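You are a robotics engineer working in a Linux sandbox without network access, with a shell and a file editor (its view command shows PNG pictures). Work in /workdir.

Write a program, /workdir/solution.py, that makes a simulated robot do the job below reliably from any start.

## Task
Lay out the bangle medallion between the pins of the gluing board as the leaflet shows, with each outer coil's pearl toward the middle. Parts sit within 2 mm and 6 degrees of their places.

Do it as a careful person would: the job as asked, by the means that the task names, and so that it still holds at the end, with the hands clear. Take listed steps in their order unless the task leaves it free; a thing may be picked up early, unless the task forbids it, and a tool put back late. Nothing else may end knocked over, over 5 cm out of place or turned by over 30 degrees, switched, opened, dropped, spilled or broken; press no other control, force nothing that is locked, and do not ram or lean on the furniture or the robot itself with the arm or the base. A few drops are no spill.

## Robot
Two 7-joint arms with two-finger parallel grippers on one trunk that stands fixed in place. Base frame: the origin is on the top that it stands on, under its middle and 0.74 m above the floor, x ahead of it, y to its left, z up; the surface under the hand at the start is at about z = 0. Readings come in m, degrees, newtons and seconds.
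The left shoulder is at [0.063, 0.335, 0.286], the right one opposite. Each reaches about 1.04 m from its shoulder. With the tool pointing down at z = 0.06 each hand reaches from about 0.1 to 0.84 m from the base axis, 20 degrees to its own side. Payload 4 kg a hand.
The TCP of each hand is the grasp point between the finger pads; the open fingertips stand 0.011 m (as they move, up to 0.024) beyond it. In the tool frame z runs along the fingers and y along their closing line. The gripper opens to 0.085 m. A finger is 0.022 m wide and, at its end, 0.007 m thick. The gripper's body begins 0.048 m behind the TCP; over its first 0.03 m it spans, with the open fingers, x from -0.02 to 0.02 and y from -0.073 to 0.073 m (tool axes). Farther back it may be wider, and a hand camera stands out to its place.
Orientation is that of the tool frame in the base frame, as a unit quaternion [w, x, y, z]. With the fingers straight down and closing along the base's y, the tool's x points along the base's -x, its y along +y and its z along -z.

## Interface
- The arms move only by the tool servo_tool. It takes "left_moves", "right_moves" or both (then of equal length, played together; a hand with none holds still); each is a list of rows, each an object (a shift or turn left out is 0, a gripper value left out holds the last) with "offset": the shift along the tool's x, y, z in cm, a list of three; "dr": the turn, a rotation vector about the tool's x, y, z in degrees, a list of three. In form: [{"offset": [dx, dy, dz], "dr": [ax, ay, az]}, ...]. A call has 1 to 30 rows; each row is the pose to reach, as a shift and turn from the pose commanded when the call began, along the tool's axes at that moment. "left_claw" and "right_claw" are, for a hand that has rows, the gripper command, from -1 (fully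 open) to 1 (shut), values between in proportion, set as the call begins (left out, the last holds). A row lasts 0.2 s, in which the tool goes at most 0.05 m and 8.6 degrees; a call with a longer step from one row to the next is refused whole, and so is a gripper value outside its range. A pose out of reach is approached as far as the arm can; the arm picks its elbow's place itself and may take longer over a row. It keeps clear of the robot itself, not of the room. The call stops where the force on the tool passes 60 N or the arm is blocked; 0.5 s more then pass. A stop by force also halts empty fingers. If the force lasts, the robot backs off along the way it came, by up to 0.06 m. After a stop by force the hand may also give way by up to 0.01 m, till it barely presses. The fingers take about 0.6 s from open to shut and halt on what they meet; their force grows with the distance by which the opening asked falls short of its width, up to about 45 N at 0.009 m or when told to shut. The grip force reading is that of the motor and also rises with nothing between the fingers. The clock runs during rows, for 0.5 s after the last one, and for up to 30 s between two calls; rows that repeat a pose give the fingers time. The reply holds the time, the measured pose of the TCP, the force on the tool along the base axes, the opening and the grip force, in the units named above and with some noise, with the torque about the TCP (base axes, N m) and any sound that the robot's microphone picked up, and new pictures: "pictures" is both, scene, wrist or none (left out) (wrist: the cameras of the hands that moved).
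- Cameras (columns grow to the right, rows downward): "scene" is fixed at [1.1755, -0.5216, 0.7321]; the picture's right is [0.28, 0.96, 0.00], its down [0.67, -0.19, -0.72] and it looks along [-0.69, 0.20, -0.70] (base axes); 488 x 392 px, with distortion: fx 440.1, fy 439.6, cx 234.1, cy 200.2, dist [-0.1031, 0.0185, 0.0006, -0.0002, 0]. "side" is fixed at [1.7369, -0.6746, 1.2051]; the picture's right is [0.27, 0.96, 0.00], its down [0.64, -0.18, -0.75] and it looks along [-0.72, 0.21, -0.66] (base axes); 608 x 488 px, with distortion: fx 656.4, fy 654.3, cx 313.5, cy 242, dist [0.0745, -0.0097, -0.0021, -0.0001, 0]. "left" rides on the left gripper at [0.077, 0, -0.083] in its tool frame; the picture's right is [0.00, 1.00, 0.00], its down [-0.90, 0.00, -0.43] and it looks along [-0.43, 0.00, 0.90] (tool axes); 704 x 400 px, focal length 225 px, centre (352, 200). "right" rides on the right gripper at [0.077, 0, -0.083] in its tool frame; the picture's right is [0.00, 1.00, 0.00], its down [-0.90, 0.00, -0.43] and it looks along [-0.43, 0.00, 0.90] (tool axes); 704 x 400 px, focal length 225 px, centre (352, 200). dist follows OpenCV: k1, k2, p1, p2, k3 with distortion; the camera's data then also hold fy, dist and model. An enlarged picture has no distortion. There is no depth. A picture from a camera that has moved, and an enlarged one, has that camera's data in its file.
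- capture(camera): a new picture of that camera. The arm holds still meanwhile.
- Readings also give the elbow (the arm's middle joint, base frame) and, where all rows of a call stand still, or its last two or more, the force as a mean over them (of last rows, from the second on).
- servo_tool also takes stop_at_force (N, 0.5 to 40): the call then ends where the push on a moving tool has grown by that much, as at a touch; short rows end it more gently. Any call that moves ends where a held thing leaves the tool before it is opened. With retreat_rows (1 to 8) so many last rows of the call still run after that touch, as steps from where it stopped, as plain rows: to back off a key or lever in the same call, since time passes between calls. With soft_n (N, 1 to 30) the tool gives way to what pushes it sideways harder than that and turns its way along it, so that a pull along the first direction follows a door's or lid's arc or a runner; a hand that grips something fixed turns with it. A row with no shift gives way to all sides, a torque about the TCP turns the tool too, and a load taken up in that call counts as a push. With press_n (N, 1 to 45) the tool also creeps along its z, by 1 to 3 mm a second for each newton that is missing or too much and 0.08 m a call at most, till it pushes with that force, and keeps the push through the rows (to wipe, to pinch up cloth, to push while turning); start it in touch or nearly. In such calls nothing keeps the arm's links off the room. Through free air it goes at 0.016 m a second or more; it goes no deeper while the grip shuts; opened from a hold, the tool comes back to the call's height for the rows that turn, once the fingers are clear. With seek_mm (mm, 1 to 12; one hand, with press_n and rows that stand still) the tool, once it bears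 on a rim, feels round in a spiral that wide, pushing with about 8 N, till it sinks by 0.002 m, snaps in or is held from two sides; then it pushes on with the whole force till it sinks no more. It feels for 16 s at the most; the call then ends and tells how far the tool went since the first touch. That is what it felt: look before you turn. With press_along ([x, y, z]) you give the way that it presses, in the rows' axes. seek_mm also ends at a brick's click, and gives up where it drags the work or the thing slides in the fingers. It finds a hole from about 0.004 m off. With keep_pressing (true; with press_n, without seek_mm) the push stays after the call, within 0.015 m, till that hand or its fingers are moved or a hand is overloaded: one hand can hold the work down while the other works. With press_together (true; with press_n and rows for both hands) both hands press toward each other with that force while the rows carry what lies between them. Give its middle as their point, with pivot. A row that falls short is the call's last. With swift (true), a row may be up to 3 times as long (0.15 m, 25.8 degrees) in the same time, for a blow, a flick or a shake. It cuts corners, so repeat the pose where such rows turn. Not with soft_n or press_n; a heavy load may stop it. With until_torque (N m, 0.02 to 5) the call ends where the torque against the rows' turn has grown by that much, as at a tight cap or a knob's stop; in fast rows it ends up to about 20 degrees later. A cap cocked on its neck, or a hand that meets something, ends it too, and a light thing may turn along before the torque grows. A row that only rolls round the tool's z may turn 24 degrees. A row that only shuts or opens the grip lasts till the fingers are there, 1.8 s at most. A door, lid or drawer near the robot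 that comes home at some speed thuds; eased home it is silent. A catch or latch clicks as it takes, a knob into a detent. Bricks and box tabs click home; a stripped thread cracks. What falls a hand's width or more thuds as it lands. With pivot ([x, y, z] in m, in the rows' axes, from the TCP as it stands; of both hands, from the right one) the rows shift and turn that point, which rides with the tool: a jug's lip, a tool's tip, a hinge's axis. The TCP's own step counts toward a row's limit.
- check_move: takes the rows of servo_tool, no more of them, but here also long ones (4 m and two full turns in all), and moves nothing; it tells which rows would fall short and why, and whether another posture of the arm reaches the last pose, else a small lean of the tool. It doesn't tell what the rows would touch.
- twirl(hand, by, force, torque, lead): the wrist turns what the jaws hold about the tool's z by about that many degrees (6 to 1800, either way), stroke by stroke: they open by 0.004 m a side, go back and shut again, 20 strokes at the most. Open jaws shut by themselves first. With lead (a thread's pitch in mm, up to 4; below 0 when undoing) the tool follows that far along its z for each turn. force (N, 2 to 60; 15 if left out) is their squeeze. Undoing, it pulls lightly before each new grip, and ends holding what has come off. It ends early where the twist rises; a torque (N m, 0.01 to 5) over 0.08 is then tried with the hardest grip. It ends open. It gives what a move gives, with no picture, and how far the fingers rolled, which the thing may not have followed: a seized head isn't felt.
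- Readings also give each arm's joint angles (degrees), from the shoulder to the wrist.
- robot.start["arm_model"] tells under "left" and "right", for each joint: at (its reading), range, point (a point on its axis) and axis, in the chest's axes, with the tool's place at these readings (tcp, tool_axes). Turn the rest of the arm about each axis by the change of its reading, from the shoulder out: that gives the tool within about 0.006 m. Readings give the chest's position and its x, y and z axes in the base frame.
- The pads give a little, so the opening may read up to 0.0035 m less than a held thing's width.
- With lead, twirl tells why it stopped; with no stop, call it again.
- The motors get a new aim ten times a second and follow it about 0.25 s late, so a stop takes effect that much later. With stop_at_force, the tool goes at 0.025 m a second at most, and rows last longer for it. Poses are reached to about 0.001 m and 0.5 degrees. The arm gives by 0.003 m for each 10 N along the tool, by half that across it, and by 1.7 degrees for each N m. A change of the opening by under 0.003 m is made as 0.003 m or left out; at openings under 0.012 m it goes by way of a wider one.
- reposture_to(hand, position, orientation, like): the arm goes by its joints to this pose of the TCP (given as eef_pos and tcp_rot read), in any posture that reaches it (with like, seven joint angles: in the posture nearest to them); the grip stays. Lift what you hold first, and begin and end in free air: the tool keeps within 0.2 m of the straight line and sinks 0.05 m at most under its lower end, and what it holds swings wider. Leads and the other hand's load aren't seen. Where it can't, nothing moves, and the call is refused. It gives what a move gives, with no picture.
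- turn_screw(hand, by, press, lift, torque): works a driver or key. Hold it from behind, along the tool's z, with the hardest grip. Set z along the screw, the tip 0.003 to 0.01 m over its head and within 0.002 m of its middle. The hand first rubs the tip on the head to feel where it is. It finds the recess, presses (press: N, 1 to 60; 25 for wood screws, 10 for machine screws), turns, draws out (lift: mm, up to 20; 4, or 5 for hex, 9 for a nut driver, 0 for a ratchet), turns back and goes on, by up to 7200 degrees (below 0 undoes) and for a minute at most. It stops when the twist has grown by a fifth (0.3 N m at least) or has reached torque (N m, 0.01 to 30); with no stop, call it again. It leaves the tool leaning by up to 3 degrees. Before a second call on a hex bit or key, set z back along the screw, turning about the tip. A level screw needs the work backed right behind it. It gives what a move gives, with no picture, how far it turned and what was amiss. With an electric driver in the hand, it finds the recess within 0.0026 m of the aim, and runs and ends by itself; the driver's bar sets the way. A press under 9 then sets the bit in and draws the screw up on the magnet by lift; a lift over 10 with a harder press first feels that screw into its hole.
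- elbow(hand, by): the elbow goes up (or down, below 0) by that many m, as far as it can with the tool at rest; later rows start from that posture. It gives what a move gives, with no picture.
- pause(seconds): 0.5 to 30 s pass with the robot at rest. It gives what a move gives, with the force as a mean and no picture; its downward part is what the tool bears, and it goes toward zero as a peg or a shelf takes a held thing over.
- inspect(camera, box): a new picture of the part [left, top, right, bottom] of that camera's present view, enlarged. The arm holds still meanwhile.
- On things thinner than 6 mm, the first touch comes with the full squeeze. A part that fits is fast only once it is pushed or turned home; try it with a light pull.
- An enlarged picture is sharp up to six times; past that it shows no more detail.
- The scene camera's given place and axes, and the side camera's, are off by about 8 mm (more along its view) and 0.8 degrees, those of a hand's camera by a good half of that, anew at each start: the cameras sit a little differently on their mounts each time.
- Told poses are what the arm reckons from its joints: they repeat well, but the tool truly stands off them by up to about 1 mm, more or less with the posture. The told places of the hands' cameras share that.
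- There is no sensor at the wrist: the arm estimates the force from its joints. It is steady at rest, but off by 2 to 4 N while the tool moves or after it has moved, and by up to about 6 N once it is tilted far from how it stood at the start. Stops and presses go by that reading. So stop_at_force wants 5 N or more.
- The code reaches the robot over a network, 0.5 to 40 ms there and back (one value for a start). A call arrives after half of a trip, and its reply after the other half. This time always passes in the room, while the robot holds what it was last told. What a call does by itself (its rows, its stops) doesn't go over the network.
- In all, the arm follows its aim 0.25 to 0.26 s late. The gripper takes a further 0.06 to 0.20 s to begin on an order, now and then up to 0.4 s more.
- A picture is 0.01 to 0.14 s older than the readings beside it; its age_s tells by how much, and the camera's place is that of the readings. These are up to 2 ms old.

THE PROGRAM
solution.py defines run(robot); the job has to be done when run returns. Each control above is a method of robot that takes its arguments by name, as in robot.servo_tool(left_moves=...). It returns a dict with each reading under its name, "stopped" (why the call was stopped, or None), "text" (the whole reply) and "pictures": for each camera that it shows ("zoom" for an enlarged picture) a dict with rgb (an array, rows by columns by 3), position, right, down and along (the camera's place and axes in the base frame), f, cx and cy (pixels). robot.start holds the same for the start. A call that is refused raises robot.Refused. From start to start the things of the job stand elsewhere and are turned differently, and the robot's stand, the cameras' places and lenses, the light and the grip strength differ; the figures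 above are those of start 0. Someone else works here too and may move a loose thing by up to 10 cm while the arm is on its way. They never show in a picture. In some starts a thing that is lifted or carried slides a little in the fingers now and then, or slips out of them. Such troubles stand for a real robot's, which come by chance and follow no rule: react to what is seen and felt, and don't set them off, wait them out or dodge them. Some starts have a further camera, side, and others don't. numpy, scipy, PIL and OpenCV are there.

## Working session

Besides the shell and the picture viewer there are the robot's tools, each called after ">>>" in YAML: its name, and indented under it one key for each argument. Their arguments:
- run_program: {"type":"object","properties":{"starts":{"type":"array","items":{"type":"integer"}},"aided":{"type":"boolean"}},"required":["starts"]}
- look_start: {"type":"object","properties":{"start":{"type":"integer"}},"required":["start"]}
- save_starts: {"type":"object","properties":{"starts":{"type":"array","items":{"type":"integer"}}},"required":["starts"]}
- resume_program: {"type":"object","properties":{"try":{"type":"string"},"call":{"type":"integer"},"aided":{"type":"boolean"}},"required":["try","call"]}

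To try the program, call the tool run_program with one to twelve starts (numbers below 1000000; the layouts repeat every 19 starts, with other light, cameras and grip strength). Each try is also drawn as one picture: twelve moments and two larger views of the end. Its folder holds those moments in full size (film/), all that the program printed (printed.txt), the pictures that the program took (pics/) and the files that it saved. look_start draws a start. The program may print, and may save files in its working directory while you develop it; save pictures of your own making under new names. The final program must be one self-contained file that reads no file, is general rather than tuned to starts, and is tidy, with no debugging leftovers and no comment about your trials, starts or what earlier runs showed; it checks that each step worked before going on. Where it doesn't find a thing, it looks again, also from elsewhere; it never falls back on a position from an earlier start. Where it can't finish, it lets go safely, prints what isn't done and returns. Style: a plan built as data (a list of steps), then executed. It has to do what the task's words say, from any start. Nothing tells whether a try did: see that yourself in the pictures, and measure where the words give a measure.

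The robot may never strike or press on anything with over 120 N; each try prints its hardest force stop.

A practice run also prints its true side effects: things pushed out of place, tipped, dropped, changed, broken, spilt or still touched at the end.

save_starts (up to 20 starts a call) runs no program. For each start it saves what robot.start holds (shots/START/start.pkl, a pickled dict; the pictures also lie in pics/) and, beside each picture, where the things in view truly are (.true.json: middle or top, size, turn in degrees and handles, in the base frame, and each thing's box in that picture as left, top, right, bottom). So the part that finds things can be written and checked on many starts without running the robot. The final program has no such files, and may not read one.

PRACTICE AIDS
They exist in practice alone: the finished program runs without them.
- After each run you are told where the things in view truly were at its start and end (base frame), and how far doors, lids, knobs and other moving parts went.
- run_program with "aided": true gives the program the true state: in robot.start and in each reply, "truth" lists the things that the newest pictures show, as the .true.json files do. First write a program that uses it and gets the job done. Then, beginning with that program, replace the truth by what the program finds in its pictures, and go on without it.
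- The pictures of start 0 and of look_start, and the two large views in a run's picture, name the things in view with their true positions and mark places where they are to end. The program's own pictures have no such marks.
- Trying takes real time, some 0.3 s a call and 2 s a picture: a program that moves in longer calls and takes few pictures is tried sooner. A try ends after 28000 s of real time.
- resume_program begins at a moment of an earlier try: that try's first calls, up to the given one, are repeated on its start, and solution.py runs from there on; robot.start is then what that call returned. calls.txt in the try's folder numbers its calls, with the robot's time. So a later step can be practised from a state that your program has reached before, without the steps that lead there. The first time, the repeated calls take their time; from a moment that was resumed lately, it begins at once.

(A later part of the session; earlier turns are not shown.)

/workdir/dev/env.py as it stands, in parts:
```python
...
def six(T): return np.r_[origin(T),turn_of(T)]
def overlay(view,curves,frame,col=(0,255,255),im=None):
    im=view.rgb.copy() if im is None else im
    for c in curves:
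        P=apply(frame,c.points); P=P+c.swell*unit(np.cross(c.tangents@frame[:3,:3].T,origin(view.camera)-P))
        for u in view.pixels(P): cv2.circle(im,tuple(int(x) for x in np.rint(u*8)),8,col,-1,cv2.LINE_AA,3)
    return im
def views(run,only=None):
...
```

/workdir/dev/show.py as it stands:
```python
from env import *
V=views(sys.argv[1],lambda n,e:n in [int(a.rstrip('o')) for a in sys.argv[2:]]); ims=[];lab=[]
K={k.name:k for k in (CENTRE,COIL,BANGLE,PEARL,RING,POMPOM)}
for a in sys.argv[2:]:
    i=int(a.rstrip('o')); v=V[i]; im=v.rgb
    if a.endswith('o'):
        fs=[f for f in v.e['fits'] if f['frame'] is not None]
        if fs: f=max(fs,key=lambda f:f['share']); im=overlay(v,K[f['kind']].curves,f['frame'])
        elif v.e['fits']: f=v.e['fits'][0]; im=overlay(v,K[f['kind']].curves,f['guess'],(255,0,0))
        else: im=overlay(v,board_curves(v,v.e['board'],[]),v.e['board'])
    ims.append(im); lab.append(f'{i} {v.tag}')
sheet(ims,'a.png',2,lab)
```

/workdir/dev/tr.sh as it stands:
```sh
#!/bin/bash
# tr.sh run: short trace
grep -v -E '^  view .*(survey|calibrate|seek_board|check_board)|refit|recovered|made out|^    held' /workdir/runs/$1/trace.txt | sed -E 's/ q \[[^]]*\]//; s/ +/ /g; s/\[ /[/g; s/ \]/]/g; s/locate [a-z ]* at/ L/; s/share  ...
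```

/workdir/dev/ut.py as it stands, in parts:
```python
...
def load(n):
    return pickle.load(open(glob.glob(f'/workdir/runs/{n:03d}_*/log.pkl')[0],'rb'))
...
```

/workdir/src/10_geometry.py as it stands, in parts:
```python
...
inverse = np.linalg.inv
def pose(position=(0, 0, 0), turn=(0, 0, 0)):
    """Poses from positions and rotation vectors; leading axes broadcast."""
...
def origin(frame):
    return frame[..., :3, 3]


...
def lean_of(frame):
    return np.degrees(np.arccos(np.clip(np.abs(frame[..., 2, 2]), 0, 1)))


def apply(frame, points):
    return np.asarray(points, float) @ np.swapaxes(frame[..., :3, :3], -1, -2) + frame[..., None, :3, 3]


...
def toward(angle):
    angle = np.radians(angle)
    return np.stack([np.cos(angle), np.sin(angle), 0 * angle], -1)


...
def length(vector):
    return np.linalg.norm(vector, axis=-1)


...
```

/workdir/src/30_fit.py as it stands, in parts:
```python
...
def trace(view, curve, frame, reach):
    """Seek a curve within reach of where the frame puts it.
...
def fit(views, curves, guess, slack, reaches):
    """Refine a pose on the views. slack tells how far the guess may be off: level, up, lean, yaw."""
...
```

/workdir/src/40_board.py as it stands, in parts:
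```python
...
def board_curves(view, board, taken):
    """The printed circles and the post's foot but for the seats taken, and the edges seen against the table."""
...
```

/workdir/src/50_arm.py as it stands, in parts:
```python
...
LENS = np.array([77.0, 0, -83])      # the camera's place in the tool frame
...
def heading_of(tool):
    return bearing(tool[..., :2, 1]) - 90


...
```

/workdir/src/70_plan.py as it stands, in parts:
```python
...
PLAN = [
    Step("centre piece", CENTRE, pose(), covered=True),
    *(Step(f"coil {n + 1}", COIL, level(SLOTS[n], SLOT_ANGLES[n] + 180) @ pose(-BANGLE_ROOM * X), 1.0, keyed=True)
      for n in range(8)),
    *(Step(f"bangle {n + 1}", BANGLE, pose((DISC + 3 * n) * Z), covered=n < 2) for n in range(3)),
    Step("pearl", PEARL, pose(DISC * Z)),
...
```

```bash
cd /workdir; W=190 dev/tr.sh 020_start4 | sed -n '/== pearl/,/== hanging/p' | head -40
```

```text
== pearl
 view 122 down c389 t410 p[343.4 -341.4 92.7] h-150 tw211 lean0 F [-0.4 -3.1 1.1] op 85.2/0
  L [403 -307.3 12] yaw -0.0 lean 0.0 moved [-0.1 -0.3 0] 0.0 1.00/72 T d[0 -0.3] z0
 grip p[403 -307.3 39.4] h-145 tw210 lean0 op 21.8 held [-0 -0 27.4] cpu 0.5
 view 123 pick c391 t412 p[402.7 -307.2 71.7] h-145 tw210 lean0 F [-2.3 -3.2 0.4] op 22.1/0
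  L [402.7 -307.2 12] yaw -0.0 lean 0.0 moved [-0.3 0 0] 0.0 1.00/72 T d[-0.3 -0.2] z0
 lower True err [0.2 -0.3 -0.2] F [-1.8 -1.6 0.9]
 picked op 8.9/23 [-0 0 27.2]
 board [497 -450.8 18.24] -135.01 0.55/123
 view 125 hold c399 t421 p[496.1 -451 75.4] h-167 tw207 lean0 F [-2.4 -1.7 -0.1] op 8.9/23
  L [496.1 -450.9 48.2] yaw -22.3 lean 0.2 moved [-0 0.1 0] 0.0 0.62/45 T d[0.1 0.1] z0 tilt 2
 lower True err [0.3 -0.1 0.3] F [-1.2 -2 1.7]
 view 126 hold c406 t426 p[497.2 -450.9 55.4] h-168 tw207 lean0 F [-1.2 -2 1.7] op 8.9/23
  L [497.7 -450.6 28.2] yaw -22.5 lean 0.3 moved [0.6 0.3 0] 0.0 0.85/61 T d[0.7 0.4] z0 tilt 2
 board [497.02 -450.74 18.44] -135.01 0.55/123
 view 128 attempt c414 t432 p[496.2 -450.8 72.7] h-168 tw207 lean1 F [-1.1 -0.4 -0.5] op 12.5/0
  L [498.1 -451.7 19.7] yaw -135.0 lean 0.0 moved [1.1 -0.9 0] 0.0 0.86/62 T d[0.1 0.3] z1 tilt 1
 seated pearl False [-0.1 1.4 0] lean 0.0 
 view 129 down c416 t434 p[429.6 -463.4 101.2] h-169 tw209 lean0 F [0.9 -0.5 -0.7] op 85.2/0
  L [497.7 -451.8 19.5] yaw -135.0 lean 0.0 moved [0.7 -1 0] 0.0 0.96/69 T d[-0.3 0.2] z0 tilt 1
 board [496.76 -450.84 18.29] -135.03 0.92/181
 seated pearl False [0.1 1.4 -0] lean 0.0 
!! choose_grip the fingers can't get at it
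!! pick the fingers can't get at it
 view 131 down c421 t438 p[429.2 -462.5 99.7] h-170 tw209 lean0 F [-1 -2.4 2.7] op 85.2/0
 view 132 down c423 t439 p[430.7 -464.4 101.4] h-170 tw209 lean0 F [-2.5 -1.6 1.3] op 85.2/0
  L [497.7 -451.5 19.5] yaw -135.0 lean 0.0 moved [-0 0.4 0] 0.0 0.93/67 T d[-0.3 0.5] z0 tilt 1
 board [496.99 -450.61 18.36] -135.02 0.93/182
 seated pearl True [0.1 1.1 -0.1] lean 0.0 
== hanging ring
```

```bash
cd /workdir; for r in runs/020_*; do echo "$r: $(sed -n '/== review/,$p' $r/trace.txt | grep -E '^==|False|NONE' | sed -E 's/ +/ /g' | tr '\n' '|')"; done
```

```text
runs/020_start11: == review| seated coil 4 False [ 0.9 -0.6 1.1] lean 0.0 yaw 33.0| seated coil 5 False [ 0.4 -0.4 1.5] lean 0.0 yaw 9.2| locate pompom NONE|== coil 4|== coil 5|== pompom|== review| seated coil 4 False [ 0.2 -0.8 -0.1] lean 0.0 yaw 123.8| locate pompom NONE|== coil 4|== pompom|
runs/020_start12: == review| locate pompom NONE|== pompom|== review| locate pompom NONE|== pompom|
runs/020_start13: == review| seated bangle 3 False [ 0.7 -0.4 2.7] lean 0.0 |== bangle 3| seated bangle 3 False [ 1.2 -0.3 2.8] lean 0.0 |== review| locate pompom NONE|== pompom| seated pompom False [-1.8 0. 0.1] lean 0.0 | seated pompom False [-1.9 -0.1 0. ] lean 0.0 |
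runs/020_start15: == review| seated coil 2 False [-1.3 1.7 0.3] lean 0.0 yaw 1.7|== coil 2|== review| seated coil 2 False [-1.2 1.6 0.2] lean 0.0 yaw 1.8|== coil 2|
runs/020_start16: == review| seated bangle 3 False [ 0.4 -2.5 1.2] lean 9.4 |== bangle 3|== review| seated coil 2 False [-0.1 -0. 0.8] lean 0.0 yaw 5.3| seated bangle 3 False [ 0.6 -1.4 -3.8] lean 0.0 |== coil 2|== bangle 3|
runs/020_start2: == review|
runs/020_start24: == review| locate hanging ring NONE|== hanging ring|== review| seated hanging ring False [ 1. -0.3 -3.1] lean 0.0 |== hanging ring| seated hanging ring False [-1.7 0.7 1.2] lean 0.0 |
runs/020_start27: == review| locate hanging ring NONE|== hanging ring|== review| locate hanging ring NONE|== hanging ring|
runs/020_start36: == review| seated coil 8 False [-1.8 -1.2 0.2] lean 0.0 yaw -2.2| seated bangle 3 False [-0.3 -0.2 0.3] lean 12.3 | locate pompom NONE|== coil 8|== bangle 3|== pompom|== review| seated coil 8 False [-1.4 -1.5 -0. ] lean 0.0 yaw -2.0| seated bangle 3 False [-0.3 0.3 -0. ] lean 12.4 | locate pompom NONE|== coil 8|== bangle 3| seated bangle 3 False [ 2.2 -0.2 0.7] lean 12.4 |== pompom|
runs/020_start37: == review| locate hanging ring NONE|== hanging ring| seated hanging ring False [-1. 1. 0.2] lean 5.3 |== review| seated hanging ring False [ 1.4 -0. -1.9] lean 2.5 |== hanging ring|
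runs/020_start4: == review| locate pompom NONE|== pompom|== review| locate pompom NONE|== pompom|
runs/020_start7: == review| seated coil 4 False [ 0.7 -0.2 2.9] lean 0.0 yaw 7.3|== coil 4|== review| seated coil 3 False [-1. 0.1 1.8] lean 0.0 yaw 5.5|== coil 3|
```

```bash
cd /workdir; W=150 dev/tr.sh 020_start13 | awk '/^== pompom/{p=1} /^== (review|bangle)/{p=0} p' | grep -v -E 'lower True|^ board' | head -50; echo ......; W=150 dev/tr.sh 020_start24 | awk '/^== review/{r=1} /^== hanging/{p=1} /^== (review|pompom)/{p=0} p&&r' | grep -v -E 'lower True|^ board'
```

```text
== pompom
 view 140 down c413 t442 p[235.9 -440.6 100.5] h-150 tw221 lean20 F [-0.5 -0.1 -0.1] op 84.8/0
  L [268.5 -422.5 -0.1] yaw -0.0 lean 0.0 moved [0.8 -0.6 -0.1] -0.0 0.97/70 T d[0.5 -0.5] z-0
 grip p[270.9 -423.4 31.7] h160 tw182 lean10 op 51.0 held [3 -0 31.8] cpu 0.4
 view 141 pick c415 t445 p[271.7 -424 73.9] h160 tw182 lean10 F [-0.3 -0.4 0.4] op 50.8/0
  L [268.5 -422.4 -0.1] yaw -0.0 lean 0.0 moved [0 0.1 0] 0.0 0.94/68 T d[0.5 -0.4] z-0
 picked op 39.6/14 [2.7 0.2 32.1]
 view 143 hold c422 t454 p[560 -390.8 80.1] h175 tw181 lean10 F [-0.4 -0.2 -0.3] op 39.6/14
  L [555.6 -390.3 47.9] yaw 15.2 lean 0.2 moved [-1.6 0.5 -0] 0.0 0.97/70 T d[-0.4 0.7] z-1 tilt 1
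 view 144 hold c431 t461 p[561.7 -391.4 51] h175 tw181 lean10 F [0.7 -0.9 0.9] op 39.6/14
  L [557.5 -390.6 18.8] yaw 14.9 lean 0.1 moved [0.1 0.1 -0] 0.0 0.96/69 T d[-0.5 0.4] z-0 tilt 1
 view 146 attempt c435 t464 p[561.8 -391.1 74.6] h175 tw181 lean10 F [0.1 -1.1 -0.8] op 42.3/0
  L [558.8 -389.5 18.2] yaw -135.0 lean 0.0 moved [0.8 0.7 -0] 0.0 0.96/69 T d[0.8 0.5] z0
 seated pompom True [-1.1 0.1 -0] lean 0.0 
== pompom
 view 178 down c480 t481 p[499 -424.2 99.5] h-150 tw222 lean0 F [-0.2 -0.8 -1] op 85.3/0
  L [558.3 -389.9 18] yaw -135.1 lean 0.0 moved [1.3 0.2 0.1] 0.0 1.00/72 T d[0.3 0.1] z-0
 seated pompom False [-1.8 0 0.1] lean 0.0 
 grip p[558.3 -389.9 50.1] h-145 tw221 lean0 op 51.0 held [-0 -0 32.1] cpu 0.3
 view 180 pick c483 t483 p[557.5 -391 72.2] h-145 tw222 lean0 F [-0.5 -0.5 -0.2] op 51.2/0
  L [558.4 -389.5 18] yaw -135.1 lean 0.0 moved [0.1 0.4 -0] 0.0 0.99/71 T d[0.4 0.5] z-0
 picked op 39.6/16 [-0.1 0.3 32.7]
 view 182 hold c490 t489 p[557.3 -390.7 80.7] h-145 tw221 lean0 F [-0.6 -0.3 -0.2] op 39.6/16
  L [556.6 -392.1 48.1] yaw -135.2 lean 0.0 moved [-0.9 -1.2 0.1] 0.0 0.88/63 T d[-0.4 -1.1] z-2 tilt 1
 view 183 hold c494 t492 p[557.9 -388.7 51.2] h-145 tw221 lean0 F [0.3 -0.9 0.5] op 39.6/16
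  L [556.9 -390 18.7] yaw -135.2 lean 0.1 moved [-0.2 0.1 0.1] -0.0 0.92/66 T d[-1.1 -1] z-2 tilt 1
 view 185 attempt c498 t495 p[558.1 -389 72.4] h-145 tw221 lean0 F [-0.2 -0.3 -0.2] op 42.3/0
  L [558.3 -388.9 17.6] yaw -135.0 lean 0.0 moved [1.2 1.4 0] -0.0 0.99/71 T d[1.3 0.1] z-0
 seated pompom False [-1.9 -0.1 0] lean 0.0 
 view 186 down c500 t496 p[497.4 -424.6 99.3] h-150 tw222 lean0 F [0.4 -0.4 0.1] op 85.3/0
  L [557.6 -389.2 17.8] yaw -135.0 lean 0.0 moved [0.5 1.2 0.1] -0.0 0.97/70 T d[0.6 -0.2] z-0
 seated pompom True [-1.6 -0.2 0.2] lean 0.0 
......
== hanging ring
 view 159 down c490 t521 p[521 386.7 98.7] h160 tw154 lean0 F [-0.1 2 0.4] op 84.8/0
  L [585 363.7 18.3] yaw -44.7 lean 0.0 moved [-0.3 0.3 0.3] 0.0 0.80/144 T d[-0 0.7] z0
  L [585 363.7 18.3] yaw -0.0 lean 0.0 moved [-0.3 0.3 0.3] -0.0 0.82/148 T d[-0 0.7] z0
 seated hanging ring True [-1.7 0.2 0.8] lean 0.0 
== hanging ring
 view 174 down c507 t526 p[521 386.2 98.7] h160 tw154 lean0 F [1 2.6 1.1] op 84.8/0
  L [584.9 363.4 18.3] yaw -44.7 lean 0.0 moved [-0.5 -0.3 0.4] 0.0 0.77/138 T d[-0.1 0.4] z0
  L [584.9 363.4 18.3] yaw -0.0 lean 0.0 moved [-0.5 -0.3 0.3] -0.0 0.76/136 T d[-0.1 0.4] z0
 seated hanging ring False [-1.7 0.7 1.2] lean 0.0 
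 grip p[584.9 363.4 40.9] h155 tw152 lean0 op 61.0 held [-0 -0 22.6] cpu 0.2
 view 176 pick c510 t528 p[585 364 72.3] h155 tw152 lean0 F [1.5 4.8 -0.5] op 60.8/0
  L [584.9 362.9 18.5] yaw -44.7 lean 0.8 moved [0 -0.6 0.2] -0.0 0.88/158 T d[-0.1 -0.1] z1
 picked op 47.6/17 [-0.3 -0.2 23.5]
 view 178 hold c517 t534 p[585.9 361.9 73.2] h155 tw152 lean1 F [0.3 3.2 -1.3] op 47.6/18
  L [585.7 361.8 51.3] yaw -44.7 lean 1.5 moved [-0.2 -0.3 1.6] -0.0 0.96/173 T d[-0.3 -0.2] z1 tilt 1
 view 179 hold c520 t536 p[585.8 363.6 42] h155 tw151 lean2 F [1.4 2.6 0.8] op 47.6/17
  L [584.9 363.3 19.7] yaw -44.7 lean 1.2 moved [-0.2 0.2 -0.4] -0.0 0.96/172 T d[-0.1 0.3] z1
 view 181 attempt c526 t541 p[585.3 362.6 73.4] h155 tw151 lean2 F [1.4 5.1 -2.1] op 52.1/0
  L [584.6 361.9 18.7] yaw -44.7 lean 0.0 moved [-0.4 -1.1 0.5] 0.0 0.72/129 T d[-0.4 -0.1] z1
 seated hanging ring True [0.5 -1 0.5] lean 0.0 
```

```bash
cd /workdir; for r in 020_start24 020_start37 020_start13 020_start4; do echo $r; grep -E '^mount' runs/$r/trace.txt | sed -E 's/.*board/board/; s/cast.*//'; awk '/^== hanging/{p=1} p' runs/$r/trace.txt | grep -E '^==|^    board|refit' | sed -E 's/ +/ /g; s/share//' | tr '\n' '|' | sed 's/|==/\n  /g'; echo; done
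```

```text
020_start24
board [522.12 425.96  18.17] -44.69 
== hanging ring| board [521.81 425.14 18.37] -44.76  0.63/133| board [522.36 425.47 18.39] -44.71  0.54/75
   pompom| board [522.66 426. 18.22] -44.64  0.60/88| board [522.66 426.31 18.47] -44.71  0.85/88
   review| refit [522.08 425.98 17.96] -44.74  0.99/132
   hanging ring| board [522.86 424.94 17.51] -44.71  0.94/99
   review| refit [522.18 426.27 17.93] -44.70  0.99/132
   hanging ring| board [522.39 424.36 17.09] -44.72  0.94/99| board [521.66 425.43 18.24] -44.68  0.69/122| board [521.71 425.48 18.26] -44.67  0.66/65|
020_start37
board [486.85 460.56  17.41] -45.15 
== hanging ring| board [487.57 460.92 17.34] -45.18  0.61/132| board [487.38 460.5 17.18] -45.11  0.55/71
   pompom| board [487.02 460.81 16.94] -45.01  0.56/82| board [487.45 460.73 17.23] -45.13  0.85/88
   review| refit [487.05 460.23 17.13] -45.16  1.00/132
   hanging ring| board [487.64 459.49 16.95] -45.12  0.99/105| board [487.48 460.82 17.58] -45.36  0.73/127| board [487.74 460.48 17.17] -45.14  0.81/83
   review| refit [486.23 460.46 17.03] -45.11  0.96/132
   hanging ring| board [487.5 460.15 17.27] -45.08  0.99/106|
020_start13
board [ 496.09 -451.11   17.91] -135.13 
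== hanging ring| board [ 496.38 -450.87 17.6 ] -135.19  0.73/131| board [ 496.53 -451.13 18. ] -135.07  0.88/90
   pompom| board [ 496.92 -451.08 18.19] -134.98  0.55/98| board [ 497.4 -450.75 18.22] -134.99  0.69/99
   review| refit [ 496.22 -450.63 17.56] -134.99  0.97/132
   bangle 3| board [ 496.72 -450.81 17.12] -135.04  1.00/128| board [ 496.98 -451.41 17.75] -134.95  0.79/121| board [ 496.61 -451.04 17.71] -135.04  0.65/85
   review| refit [ 496.35 -450.49 17.87] -135.10  0.98/125
   pompom| board [ 496.4 -451.62 17.93] -135.07  1.00/101| board [ 496.57 -450.95 17.7 ] -134.96  0.53/76| board [ 496.53 -450.9 17.6 ] -134.96  0.51/52| board [ 495.96 -450.94 17.64] -135.06  1.00/100|
020_start4
board [ 497.01 -450.8    18.24] -135.04 
== hanging ring| board [ 497.19 -451.08 18.19] -135.12  0.76/137| board [ 497.28 -450.61 18.15] -135.06  0.87/90
   pompom| board [ 496.77 -450.56 17.61] -135.01  0.61/124| board [ 496.89 -451.15 18. ] -135.00  0.63/102
   review| refit [ 497.04 -449.85 18.32] -135.06  0.97/125
   pompom| board [ 496.82 -450.55 18.27] -135.00  1.00/100
   review| refit [ 497.23 -449.93 18.3 ] -135.09  0.97/124
   pompom| board [ 496.87 -450.49 18.24] -134.99  1.00/102|
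```

```bash
cd /workdir/dev; python show.py 020_start24 175o 174o 173o 163o
```

```text
(no output)
```

View /workdir/dev/a.png

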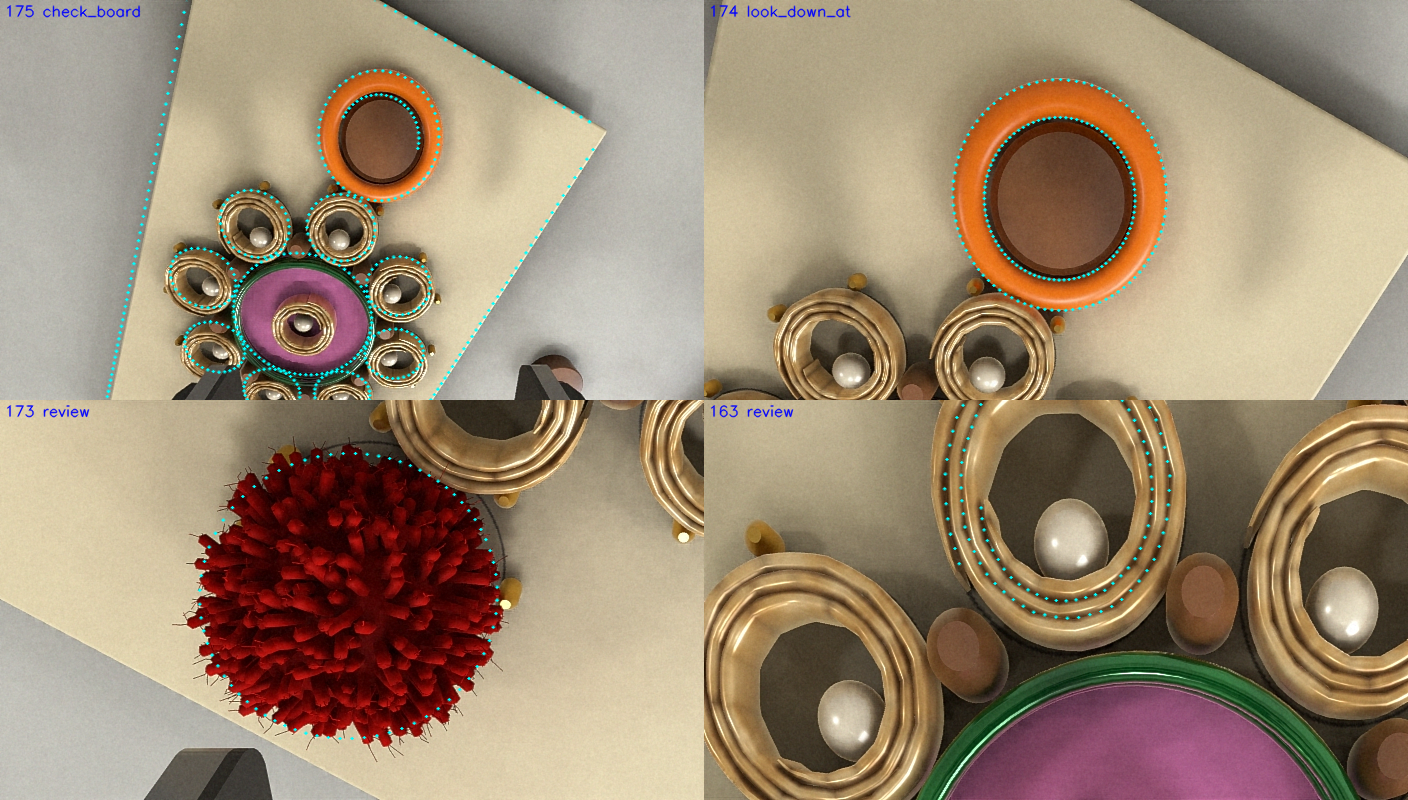

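```bash
cd /workdir/dev; cat > t54.py <<'EOF'
from env import *
from collections import defaultdict
NM={'centre piece':'pink centre piece','coil':'pearl coil','bangle':'thin bangle','pearl':'loose pearl','hanging ring':'hanging ring','pompom':'tight pompom'}
R=defaultdict(list)
for r in sorted(glob.glob('/workdir/runs/020_*')):
    E=pickle.load(open(r+'/views.pkl','rb'))
    for e in E:
        fs=[f for f in e['fits'] if f['frame'] is not None]
        if not fs: continue
        f=max(fs,key=lambda f:f['share']); fr=f['frame']
        c=[t for t in e['truth'] if t['name']==NM[f['kind']]]
        if not c: continue
        t=min(c,key=lambda t:length(1000*np.array(t['centre'])-origin(fr)-np.array([0,0,1.5])))
        d=origin(fr)-1000*np.array(t['centre'])
        if length(d[:2])>6: continue
        cam=origin(e['told']@e['mount']); h=heading_of(e['tool'])
        onb=length(origin(inverse(e['board'])@fr)[:2])<100 and origin(fr)[2]>16
        low=origin(fr)[2]<36
        tag=e['tag']+('_b' if onb else '')+('_lo' if e['tag']=='check_hold' and low else '')
        R[f['kind'],tag].append([d@toward(h),d@toward(h+90),d[2],np.degrees(np.arctan2(length((cam-origin(fr))[:2]),(cam-origin(fr))[2]))])
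for k in sorted(R):
    a=np.array(R[k]); print('%-13s %-16s n%3d'%(*k,len(a)),'mean',a.mean(0).round(2),'sd',a.std(0).round(2),'max',np.abs(a[:,:2]).max(0).round(1))
EOF
python t54.py
```

```text
bangle        attempt_b        n 56 mean [ 0.18 -0.12 -1.43 32.5 ] sd [0.5  0.49 0.47 4.37] max [1.4 2. ]
bangle        check_hold_b     n 40 mean [-0.14 -0.07 -1.42 43.02] sd [0.43 0.67 0.53 5.99] max [1.6 2.2]
bangle        check_hold_b_lo  n 34 mean [-0.15 -0.03 -1.3  43.43] sd [0.48 0.57 0.53 6.42] max [1.1 1.5]
bangle        look_down_at     n 36 mean [ 0.05  0.11 -2.43 10.  ] sd [0.6  0.44 0.41 8.87] max [1.4 1. ]
bangle        look_down_at_b   n 28 mean [ 0.25 -0.   -1.47  3.33] sd [0.64 0.78 0.7  1.32] max [1.5 1.9]
bangle        pick             n 39 mean [ 0.13  0.07 -2.13 31.68] sd [0.45 0.49 0.44 5.64] max [1.  1.5]
bangle        review_b         n 23 mean [ 0.19 -0.15 -1.17  2.9 ] sd [0.65 0.55 0.48 1.33] max [1.7 1.5]
centre piece  attempt_b        n 12 mean [-0.03  0.14 -5.33 29.33] sd [0.46 0.45 0.36 1.94] max [1.1 1. ]
centre piece  check_hold_b     n 12 mean [-0.2   0.03 -5.12 35.4 ] sd [0.44 0.32 0.44 2.61] max [0.8 0.7]
centre piece  check_hold_b_lo  n 12 mean [-0.21 -0.06 -5.35 35.17] sd [0.31 0.33 0.45 2.34] max [0.8 0.8]
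centre piece  look_down_at     n 12 mean [ 0.24  0.02 -5.76  2.33] sd [0.35 0.34 0.36 1.15] max [0.8 0.6]
centre piece  pick             n 12 mean [ 0.03  0.09 -5.34 26.54] sd [0.44 0.41 0.4  1.82] max [0.8 0.7]
coil          attempt_b        n100 mean [-0.43  0.11 -4.51 27.31] sd [0.87 0.58 0.48 2.72] max [2.7 1.7]
coil          check_hold_b     n100 mean [-0.29  0.08 -4.83 32.51] sd [0.75 0.59 0.54 3.14] max [1.7 1.6]
coil          check_hold_b_lo  n132 mean [-0.47  0.11 -4.89 32.69] sd [0.86 0.57 0.54 3.12] max [2.7 1.7]
coil          look_down_at     n100 mean [-0.04  0.15 -4.67  2.96] sd [0.81 0.75 0.4  2.17] max [2.6 2.3]
coil          look_down_at_b   n 18 mean [-0.35  0.2  -4.78  3.02] sd [0.74 0.62 0.32 1.74] max [1.9 1.1]
coil          pick             n 98 mean [-0.32  0.11 -4.44 24.65] sd [0.88 0.66 0.4  2.55] max [2.2 2. ]
coil          pick_b           n  4 mean [-0.63 -0.19 -4.37 28.45] sd [0.92 0.89 0.43 0.47] max [2.  1.6]
coil          review_b         n184 mean [ 0.27  0.01 -4.52 17.17] sd [0.58 0.61 0.47 2.07] max [1.7 1.7]
hanging ring  attempt_b        n 14 mean [ 0.14 -0.11 -3.84 29.09] sd [0.35 0.59 0.56 1.16] max [1.  1.7]
hanging ring  check_hold_b     n 14 mean [ 0.09  0.03 -3.75 36.1 ] sd [0.34 0.57 0.65 1.51] max [0.7 1.1]
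hanging ring  check_hold_b_lo  n 16 mean [-0.01 -0.02 -3.51 36.09] sd [0.4  0.48 0.6  1.4 ] max [0.9 1. ]
hanging ring  look_down_at     n 13 mean [-0.05 -0.04 -3.97  5.03] sd [0.3  0.4  0.42 3.72] max [0.7 1. ]
hanging ring  look_down_at_b   n  6 mean [-0.13 -0.23 -4.15  2.71] sd [0.37 0.62 0.65 0.47] max [0.7 0.9]
hanging ring  pick             n 13 mean [-0.01 -0.04 -3.77 26.57] sd [0.35 0.61 0.42 1.06] max [0.6 1.2]
hanging ring  pick_b           n  2 mean [ 0.15  0.6  -4.38 30.24] sd [0.14 0.43 0.91 1.48] max [0.3 1. ]
hanging ring  review           n  2 mean [-0.34  0.8  -7.02 26.35] sd [0.61 0.77 0.12 1.12] max [0.9 1.6]
hanging ring  review_b         n 17 mean [ 0.54 -0.03 -3.71 29.9 ] sd [0.57 0.39 0.4  1.91] max [1.5 0.8]
pearl         attempt_b        n 12 mean [-0.08 -0.03 -4.82 29.24] sd [0.3  0.5  0.36 1.01] max [0.5 1. ]
pearl         check_hold_b     n 12 mean [ 0.32 -0.21 -4.73 35.07] sd [0.58 0.52 0.24 1.39] max [1.2 1.7]
pearl         check_hold_b_lo  n 12 mean [ 0.06 -0.15 -4.8  34.97] sd [0.57 0.54 0.29 1.29] max [1.3 1.2]
pearl         look_down_at     n 24 mean [ 0.14  0.17 -5.    3.46] sd [0.44 0.51 0.01 2.84] max [1.5 1.4]
pearl         look_down_at_b   n  2 mean [ 0.24 -0.39 -4.54  2.55] sd [0.03 0.18 0.   0.13] max [0.3 0.6]
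pearl         pick             n 12 mean [ 0.15  0.09 -5.   28.3 ] sd [0.5  0.53 0.01 0.95] max [1.1 1.3]
pearl         review_b         n 23 mean [ 0.46 -0.04 -5.    2.7 ] sd [0.49 0.5  0.36 1.12] max [1.4 1. ]
pompom        attempt_b        n 14 mean [ -0.53   0.11 -16.95  31.12] sd [0.6  0.49 0.41 4.27] max [1.6 0.8]
pompom        check_hold_b     n 14 mean [  0.09   0.14 -17.69  36.44] sd [1.12 0.43 0.65 5.39] max [2.1 0.7]
pompom        check_hold_b_lo  n 14 mean [  0.28   0.22 -17.84  36.49] sd [1.12 0.38 0.66 5.25] max [2.6 1. ]
pompom        look_down_at     n 12 mean [ -0.12  -0.04 -16.94   9.96] sd [0.66 0.6  0.1  7.89] max [1.4 0.9]
pompom        look_down_at_b   n 11 mean [ -0.38   0.51 -17.02   2.06] sd [0.52 0.49 0.31 0.93] max [1.2 1.4]
pompom        pick             n 12 mean [ -0.73   0.09 -16.88  28.57] sd [0.73 0.44 0.18 4.22] max [1.7 1.1]
pompom        pick_b           n  2 mean [ -0.11  -0.18 -17.02  28.28] sd [0.48 0.02 0.   0.7 ] max [0.6 0.2]
pompom        review_b         n 14 mean [  0.42   0.12 -17.2   28.31] sd [0.66 0.54 0.38 0.93] max [1.5 1.2]
```

```bash
cd /workdir/dev; cat > t55.py <<'EOF'
from env import *
ims=[];lab=[]
for r in sorted(x.split('/')[-1] for x in glob.glob('/workdir/runs/020_*')+glob.glob('/workdir/runs/018_*')):
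    E=pickle.load(open('/workdir/runs/'+r+'/views.pkl','rb')); out=[]
    for n,e in enumerate(E):
        fs=[f for f in e['fits'] if f['frame'] is not None and f['kind']=='pompom']
        if not fs or e['step']!='pompom': continue
        f=max(fs,key=lambda f:f['share']); fr=f['frame']
        t=[t for t in e['truth'] if t['name']=='tight pompom']
        if not t: continue
        t=t[0]; d=origin(fr)+17*Z-1000*np.array(t['centre']); h=heading_of(e['tool'])
        loc=origin(inverse(e['tool'])@pose(1000*np.array(t['centre'])))
        out.append('%s%d %.1f,%.1f,%.1f'%(e['tag'][:2],n,d@toward(h),d@toward(h+90),d[2])+(' L%.0f[%.1f %.1f]'%(lean_of(e['tool']),loc[0],loc[2]) if e['tag']=='check_hold' else ''))
    print(r[2:],' | '.join(out[:5]))
EOF
python t55.py
```

```text
8_start0 lo134 1.0,0.6,0.0 | pi135 -0.8,1.3,0.2 | ch137 1.0,1.2,-0.6 L40[-3.1 14.6] | ch138 0.5,0.9,-0.5 L40[-3.5 14.6] | at140 0.0,1.4,-0.3
8_start10 lo139 1.0,0.3,0.1 | pi140 0.9,-0.1,-0.1 | ch142 1.3,-0.2,-0.6 L0[1.2 14.4] | ch143 1.3,0.0,-0.7 L0[1.0 14.4] | at145 1.1,0.8,0.1
8_start21 lo124 1.0,-0.8,0.1 | pi125 -1.2,-1.0,0.1 | ch127 -1.4,0.1,-0.5 L0[-1.4 14.8] | ch128 -1.2,0.1,-0.1 L0[-1.1 15.5] | at130 -1.6,-0.5,-0.1
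8_start23 lo153 -1.5,0.2,0.0 | pi154 -1.3,1.1,-0.0 | ch156 -0.6,0.4,-1.1 L15[-1.6 14.9] | ch157 0.4,0.4,-0.8 L15[-0.9 15.1] | at159 -0.8,0.8,-0.9
8_start26 lo119 -0.3,-0.8,0.1 | pi120 -0.3,-1.1,0.3 | ch122 -0.9,-0.7,-0.7 L5[-1.2 15.3] | ch123 0.0,-0.7,-1.1 L5[-1.1 15.1] | at125 -1.0,-1.5,-0.3
8_start3 lo130 -0.6,-1.2,0.1 | pi131 -0.6,-1.3,0.1 | ch133 0.4,-0.1,-0.6 L0[-0.3 15.0] | ch134 -0.5,-0.6,-0.3 L1[-0.6 15.4] | at136 -0.7,-1.0,-0.3
8_start30 lo129 2.1,-0.7,0.1 | pi130 0.9,-0.8,0.3 | ch132 0.1,-0.8,-0.2 L0[0.1 15.6] | ch133 1.0,-1.4,-0.4 L0[0.3 15.5] | at135 0.7,-0.9,-0.2
8_start31 lo117 1.6,-0.2,0.1 | pi118 1.4,0.7,0.2 | ch120 1.1,-0.5,-0.3 L1[1.0 15.2] | ch121 1.3,0.3,-0.5 L0[0.8 15.2] | at123 0.8,-0.5,-0.3
8_start32 lo131 -0.1,0.3,0.0 | pi132 -0.9,-0.3,0.1 | ch134 -0.4,-0.7,-0.9 L10[-1.5 14.2] | ch135 0.2,-0.8,-1.2 L10[-1.1 13.9] | at137 -0.8,-1.4,-0.5
8_start34 lo151 -0.8,0.7,0.0 | pi152 -0.6,0.9,-0.0 | ch154 0.6,1.1,-0.8 L10[-0.9 14.8] | ch155 0.7,0.1,-0.7 L10[-0.3 15.1] | at157 -0.0,0.3,0.2
8_start35 lo130 0.7,1.0,0.2 | pi131 0.5,0.7,0.3 | lo142 -1.1,0.2,0.2 | pi143 -1.2,-0.4,0.3 | ch145 -1.7,0.1,-0.3 L0[-1.4 14.8]
8_start36 
0_start11 lo121 0.7,0.7,0.2 | pi122 -0.4,0.5,0.4 | ch124 0.1,0.5,-0.4 L0[-0.4 15.5] | ch125 -0.0,1.0,-0.8 L0[-0.7 15.2] | at127 -0.5,0.5,0.3
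0_start12 lo119 0.2,0.2,0.1 | pi120 -0.6,-0.2,0.1 | ch122 -1.0,0.3,-0.0 L0[-0.9 15.7] | ch123 -0.8,0.0,-1.0 L0[-1.1 14.8] | at125 -0.7,0.4,0.1
0_start13 lo140 -0.2,0.7,-0.1 | pi141 -0.6,0.2,-0.1 | ch143 0.4,-0.7,-1.1 L10[-1.5 14.6] | ch144 0.6,-0.4,-1.2 L10[-1.3 14.4] | at146 -0.7,-0.6,0.2
0_start15 lo129 -0.1,-0.1,-0.0 | pi130 0.2,0.1,-0.0 | ch132 2.1,0.2,-1.1 L15[0.5 14.5] | ch133 2.6,-0.2,-1.5 L15[0.6 14.4] | at135 -0.0,0.1,0.1
0_start16 lo169 -0.2,-0.6,0.1 | pi170 -0.8,-0.6,0.2 | ch172 -0.7,-0.2,0.5 L0[-0.4 16.3] | ch173 -0.2,0.1,0.4 L0[-0.3 16.4] | at175 -0.4,-0.3,0.7
0_start2 lo125 1.4,-0.9,0.2 | pi126 1.0,0.3,0.3 | ch128 2.0,-0.5,-0.3 L5[0.5 14.7] | ch129 1.2,0.6,-0.3 L5[0.3 14.6] | at131 0.5,-0.6,0.6
0_start24 lo139 0.0,-0.7,0.2 | pi140 -0.8,-0.2,0.3 | ch142 -0.6,0.7,-0.5 L0[-1.2 14.6] | ch143 -0.0,0.6,-0.1 L0[-0.6 15.2] | at145 -0.5,-0.7,0.6
0_start27 lo131 -0.3,-0.5,0.2 | pi132 -1.7,-0.3,0.3 | ch134 -1.3,0.1,0.3 L0[-2.0 15.6] | ch135 -1.3,-0.2,-0.1 L0[-2.2 15.4] | at137 -0.9,-0.1,-0.2
0_start36 lo124 -0.6,0.9,0.0 | pi125 -1.2,1.1,0.0 | ch127 -1.0,0.2,-1.1 L0[-1.7 13.6] | ch128 -0.4,0.0,-0.8 L1[-1.1 14.0] | at130 -1.6,0.6,-0.3
0_start37 lo127 -0.8,0.2,-0.0 | pi128 -1.7,-0.2,-0.1 | ch130 -1.0,0.5,-1.1 L0[-1.7 14.2] | ch131 -1.4,0.5,-0.8 L0[-2.2 15.0] | at133 -0.6,0.6,-0.9
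0_start4 lo141 -1.1,-0.7,-0.1 | pi142 -1.3,0.5,-0.2 | ch144 -0.5,-0.4,-0.9 L15[-1.2 14.7] | ch145 0.3,0.4,-1.0 L15[-0.8 14.7] | at147 -0.8,0.8,-0.1
0_start7 lo127 -0.5,0.4,0.1 | pi128 -0.8,-0.0,0.3 | ch130 0.3,0.4,-0.6 L5[0.1 15.2] | ch131 0.1,-0.2,-1.0 L5[-0.1 15.3] | at133 -1.0,-0.1,0.1
```

```bash
cd /workdir/dev; W=150 ./tr.sh 020_start15 | awk '/^== pompom/{p=1} /^== (review|bangle)/{p=0} p' | grep -E 'seated|attempt|L ' | cut -c1-120; cat > t56.py <<'EOF'
from env import *
V=views('020_start24',lambda n,e:n in (175,))
v=V[175]; b=v.e['board']; taken=[s.seat for s in PLAN]
cs=board_curves(v,b,taken); f=fit([v],cs,b,(1.5,.7,.15,.7),(2.5,1.5,1,.7))
print(six(b),six(f.frame),f.share,f.count)
for c in cs:
    t,n=trace(v,c,b,6); m=(t[:,3:6]*apply(b,t[:,:3])).sum(1)-t[:,6]; print(c.points[0],n,len(t),m.round(1)[::4])
im=overlay(v,cs,b)
cv2.imwrite('a.png',cv2.resize(im[:,60:660],None,fx=2,fy=2,interpolation=cv2.INTER_CUBIC)[...,::-1])
EOF
python t56.py
```

```text
  L [219.1 -449.9 -0] yaw 0.0 lean 0.0 moved [0.6 -0.3 -0] 0.0 0.94/68 T d[0.1 0.1] z-0
  L [218.8 -449.9 -0] yaw 0.0 lean 0.0 moved [-0.4 -0 -0] 0.0 0.96/69 T d[-0.2 0.1] z-0
  L [555.9 -391 46.9] yaw 44.7 lean 0.4 moved [-1.4 -0.5 -0.5] 0.0 0.97/70 T d[-2.1 -0] z-1 tilt 1
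  L [556.4 -390.6 17.5] yaw 45.1 lean 0.1 moved [-0.4 0.1 -0.3] -0.0 0.96/69 T d[-2.6 0.4] z-1 tilt 1
 view 135 attempt c412 t422 p[562 -391.2 74.9] h175 tw181 lean15 F [2.4 1.5 -1.9] op 42.6/0
  L [559 -390.1 18.1] yaw -134.9 lean 0.0 moved [1.4 0.3 -0.2] 0.0 0.93/67 T d[0 -0.1] z0
 seated pompom False [-1.2 0.8 -0.2] lean 0.0 
  L [558.4 -389.7 17.9] yaw -134.8 lean 0.0 moved [1.7 0.7 0.1] -0.0 0.96/69 T d[-0.6 0.3] z-0
 seated pompom False [-1.7 1.1 -0.2] lean 0.0 
  L [558.6 -389.9 18] yaw -134.8 lean 0.0 moved [0.2 -0.2 0.1] 0.0 0.92/66 T d[-0.4 0.1] z-0
  L [555.6 -391.3 47.5] yaw -134.8 lean 0.0 moved [-0.5 -0.3 -0.2] 0.0 0.97/70 T d[-1.4 -0.3] z-0 tilt 1
  L [556.3 -390.8 18.5] yaw -135.1 lean 0.0 moved [-0.1 0.1 -0.1] -0.0 0.97/70 T d[-1.7 -0.8] z-0 tilt 1
 view 143 attempt c436 t439 p[556.9 -390.6 73] h-171 tw196 lean0 F [1.8 1.2 0.7] op 42.6/0
  L [557.2 -389.4 18] yaw -135.0 lean 0.0 moved [0.1 1.2 0] -0.0 0.92/66 T d[-0.8 -0.4] z-0
 seated pompom True [-0.9 -0.7 0] lean 0.0 
[522.18 426.27  17.93   0.     0.   -44.7 ] [522.39 424.36  17.09   0.     0.02 -44.72] 0.9428571428571428 99
[130. -72.   0.] 22 20 [-0.7 -1.  -1.5 -1.2 -1.4]
[122.  80.   0.] 48 48 [1.5 1.5 1.6 1.5 1.5 1.7 1.6 1.4 1.5 1.3 1.5 1.3]
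[-130.   72.    0.] 0 0 []
[-122.  -80.    0.] 35 34 [-0.7 -0.7 -0.7 -0.7 -0.7 -0.7 -0.8 -0.6 -0.8]
```

View /workdir/dev/a.png

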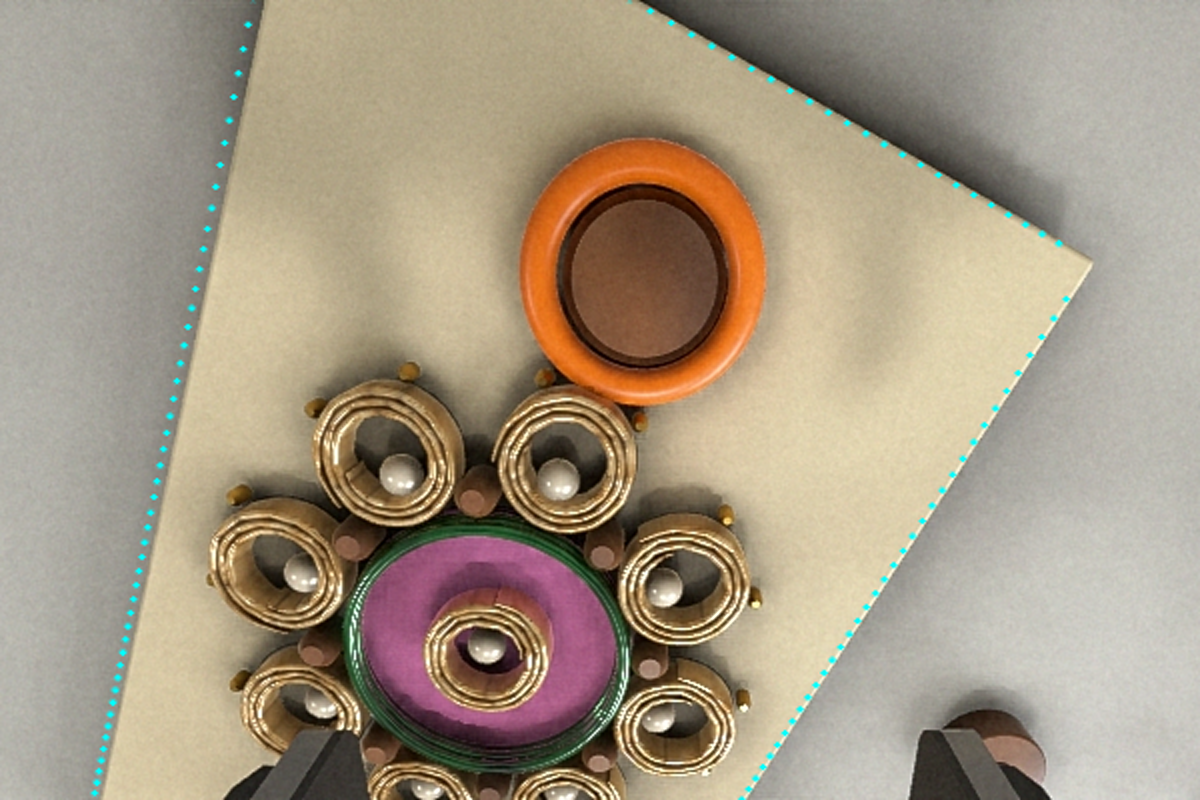

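```bash
cd /workdir/dev; cat > t57.py <<'EOF'
from env import *
def told(run):
    d='/workdir/runs/'+run
    fs=sorted((f for f in glob.glob(d+'/pics/*.json') if not f.split('/')[-1].startswith('000') and 'true' not in f),key=lambda f:int(f.split('/')[-1].split('_')[0]))
    E=pickle.load(open(d+'/views.pkl','rb')); return E,[json.load(open(f)) for f in fs]
E,J=told('020_start24'); print(len(E),len(J),J[174])
for n in list(range(140,147))+list(range(172,182)):
    e,j=E[n],J[n]; p=1000*np.array(j['position'])
    print(n,e['tag'][:11].ljust(11),'told',p.round(1),'told-lens(tool frame)',(origin(inverse(e['tool'])@pose(p))-LENS).round(2),'base',(p-origin(e['told'])).round(2),j.get('age_s'),j['f'],j['cx'],j['cy'])
EOF
python t57.py
```

```text
182 182 {'position': [0.5941, 0.3607, 0.1819], 'right': [-0.3393, -0.9407, 0.0022], 'down': [-0.8482, 0.3069, 0.4317], 'along': [-0.4068, 0.1445, -0.9021], 'f': 670.5, 'cx': 365.4, 'cy': 474.6, 'age_s': 0.023}
140 pick        told [604.8 173.8 155.4] told-lens(tool frame) [-0.42 -0.38 -0.15] base [-0.17  0.54  0.15] 0.026 1075.7 364.0 135.3
141 check_board told [537.5 476.7 164.2] told-lens(tool frame) [ 0.27 -0.62 -0.28] base [0.34 0.58 0.27] 0.024 372.1 321.4 229.0
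142 check_hold  told [537.4 476.8 164.2] told-lens(tool frame) [ 0.15 -0.71 -0.28] base [0.24 0.68 0.27] 0.041 824.3 364.8 25.7
143 check_hold  told [539.7 477.3 133.8] told-lens(tool frame) [ 0.08 -0.32 -0.05] base [0.12 0.3  0.05] 0.016 827.9 364.9 23.1
144 check_board told [538.6 477.6 156.5] told-lens(tool frame) [ 0.32 -0.22 -0.07] base [0.34 0.18 0.07] 0.027 357.8 318.6 219.9
145 attempt     told [538.6 477.6 156.4] told-lens(tool frame) [ 0.32 -0.22  0.03] base [ 0.34  0.18 -0.03] 0.043 964.2 364.9 86.2
146 look_down_a told [531.  424.2 182.6] told-lens(tool frame) [ 0.22 -0.56 -0.13] base [0.32 0.51 0.14] 0.026 247.5 355.9 220.3
172 review      told [531.  423.4 182.6] told-lens(tool frame) [ 0.28  0.09 -0.27] base [ 0.26 -0.13  0.27] 0.033 755.0 51.2 672.3
173 review      told [531.  423.4 182.6] told-lens(tool frame) [ 0.28  0.09 -0.27] base [ 0.26 -0.13  0.27] 0.043 1137.3 693.8 151.9
174 look_down_a told [594.1 360.7 181.9] told-lens(tool frame) [ 0.31 -0.58 -0.3 ] base [0.49 0.44 0.3 ] 0.023 670.5 365.4 474.6
175 check_board told [593.8 361.4 182.7] told-lens(tool frame) [-0.21 -1.13 -1.1 ] base [0.19 1.14 1.1 ] 0.022 388.5 385.7 297.7
176 pick        told [654.9 331.4 155.4] told-lens(tool frame) [-0.11 -0.23 -0.32] base [0.   0.25 0.32] 0.035 976.1 360.7 130.5
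177 check_board told [655.2 330.4 157.4] told-lens(tool frame) [ 0.05 -0.37 -0.35] base [0.2  0.32 0.35] 0.046 404.7 377.2 124.3
178 check_hold  told [655.2 330.4 157.3] told-lens(tool frame) [ 0.05 -0.37 -0.25] base [0.2  0.32 0.25] 0.039 806.8 366.4 47.3
179 check_hold  told [656.6 333.4 125.1] told-lens(tool frame) [-0.05 -0.11 -0.12] base [0.   0.13 0.12] 0.03 795.1 366.2 42.5
180 check_board told [653.9 332.9 158.5] told-lens(tool frame) [-0.16 -0.39 -0.22] base [0.02 0.43 0.21] 0.029 402.9 380.7 120.2
181 attempt     told [653.9 333.  158.4] told-lens(tool frame) [-0.2  -0.49 -0.12] base [0.02 0.53 0.11] 0.045 987.3 374.0 123.1
```

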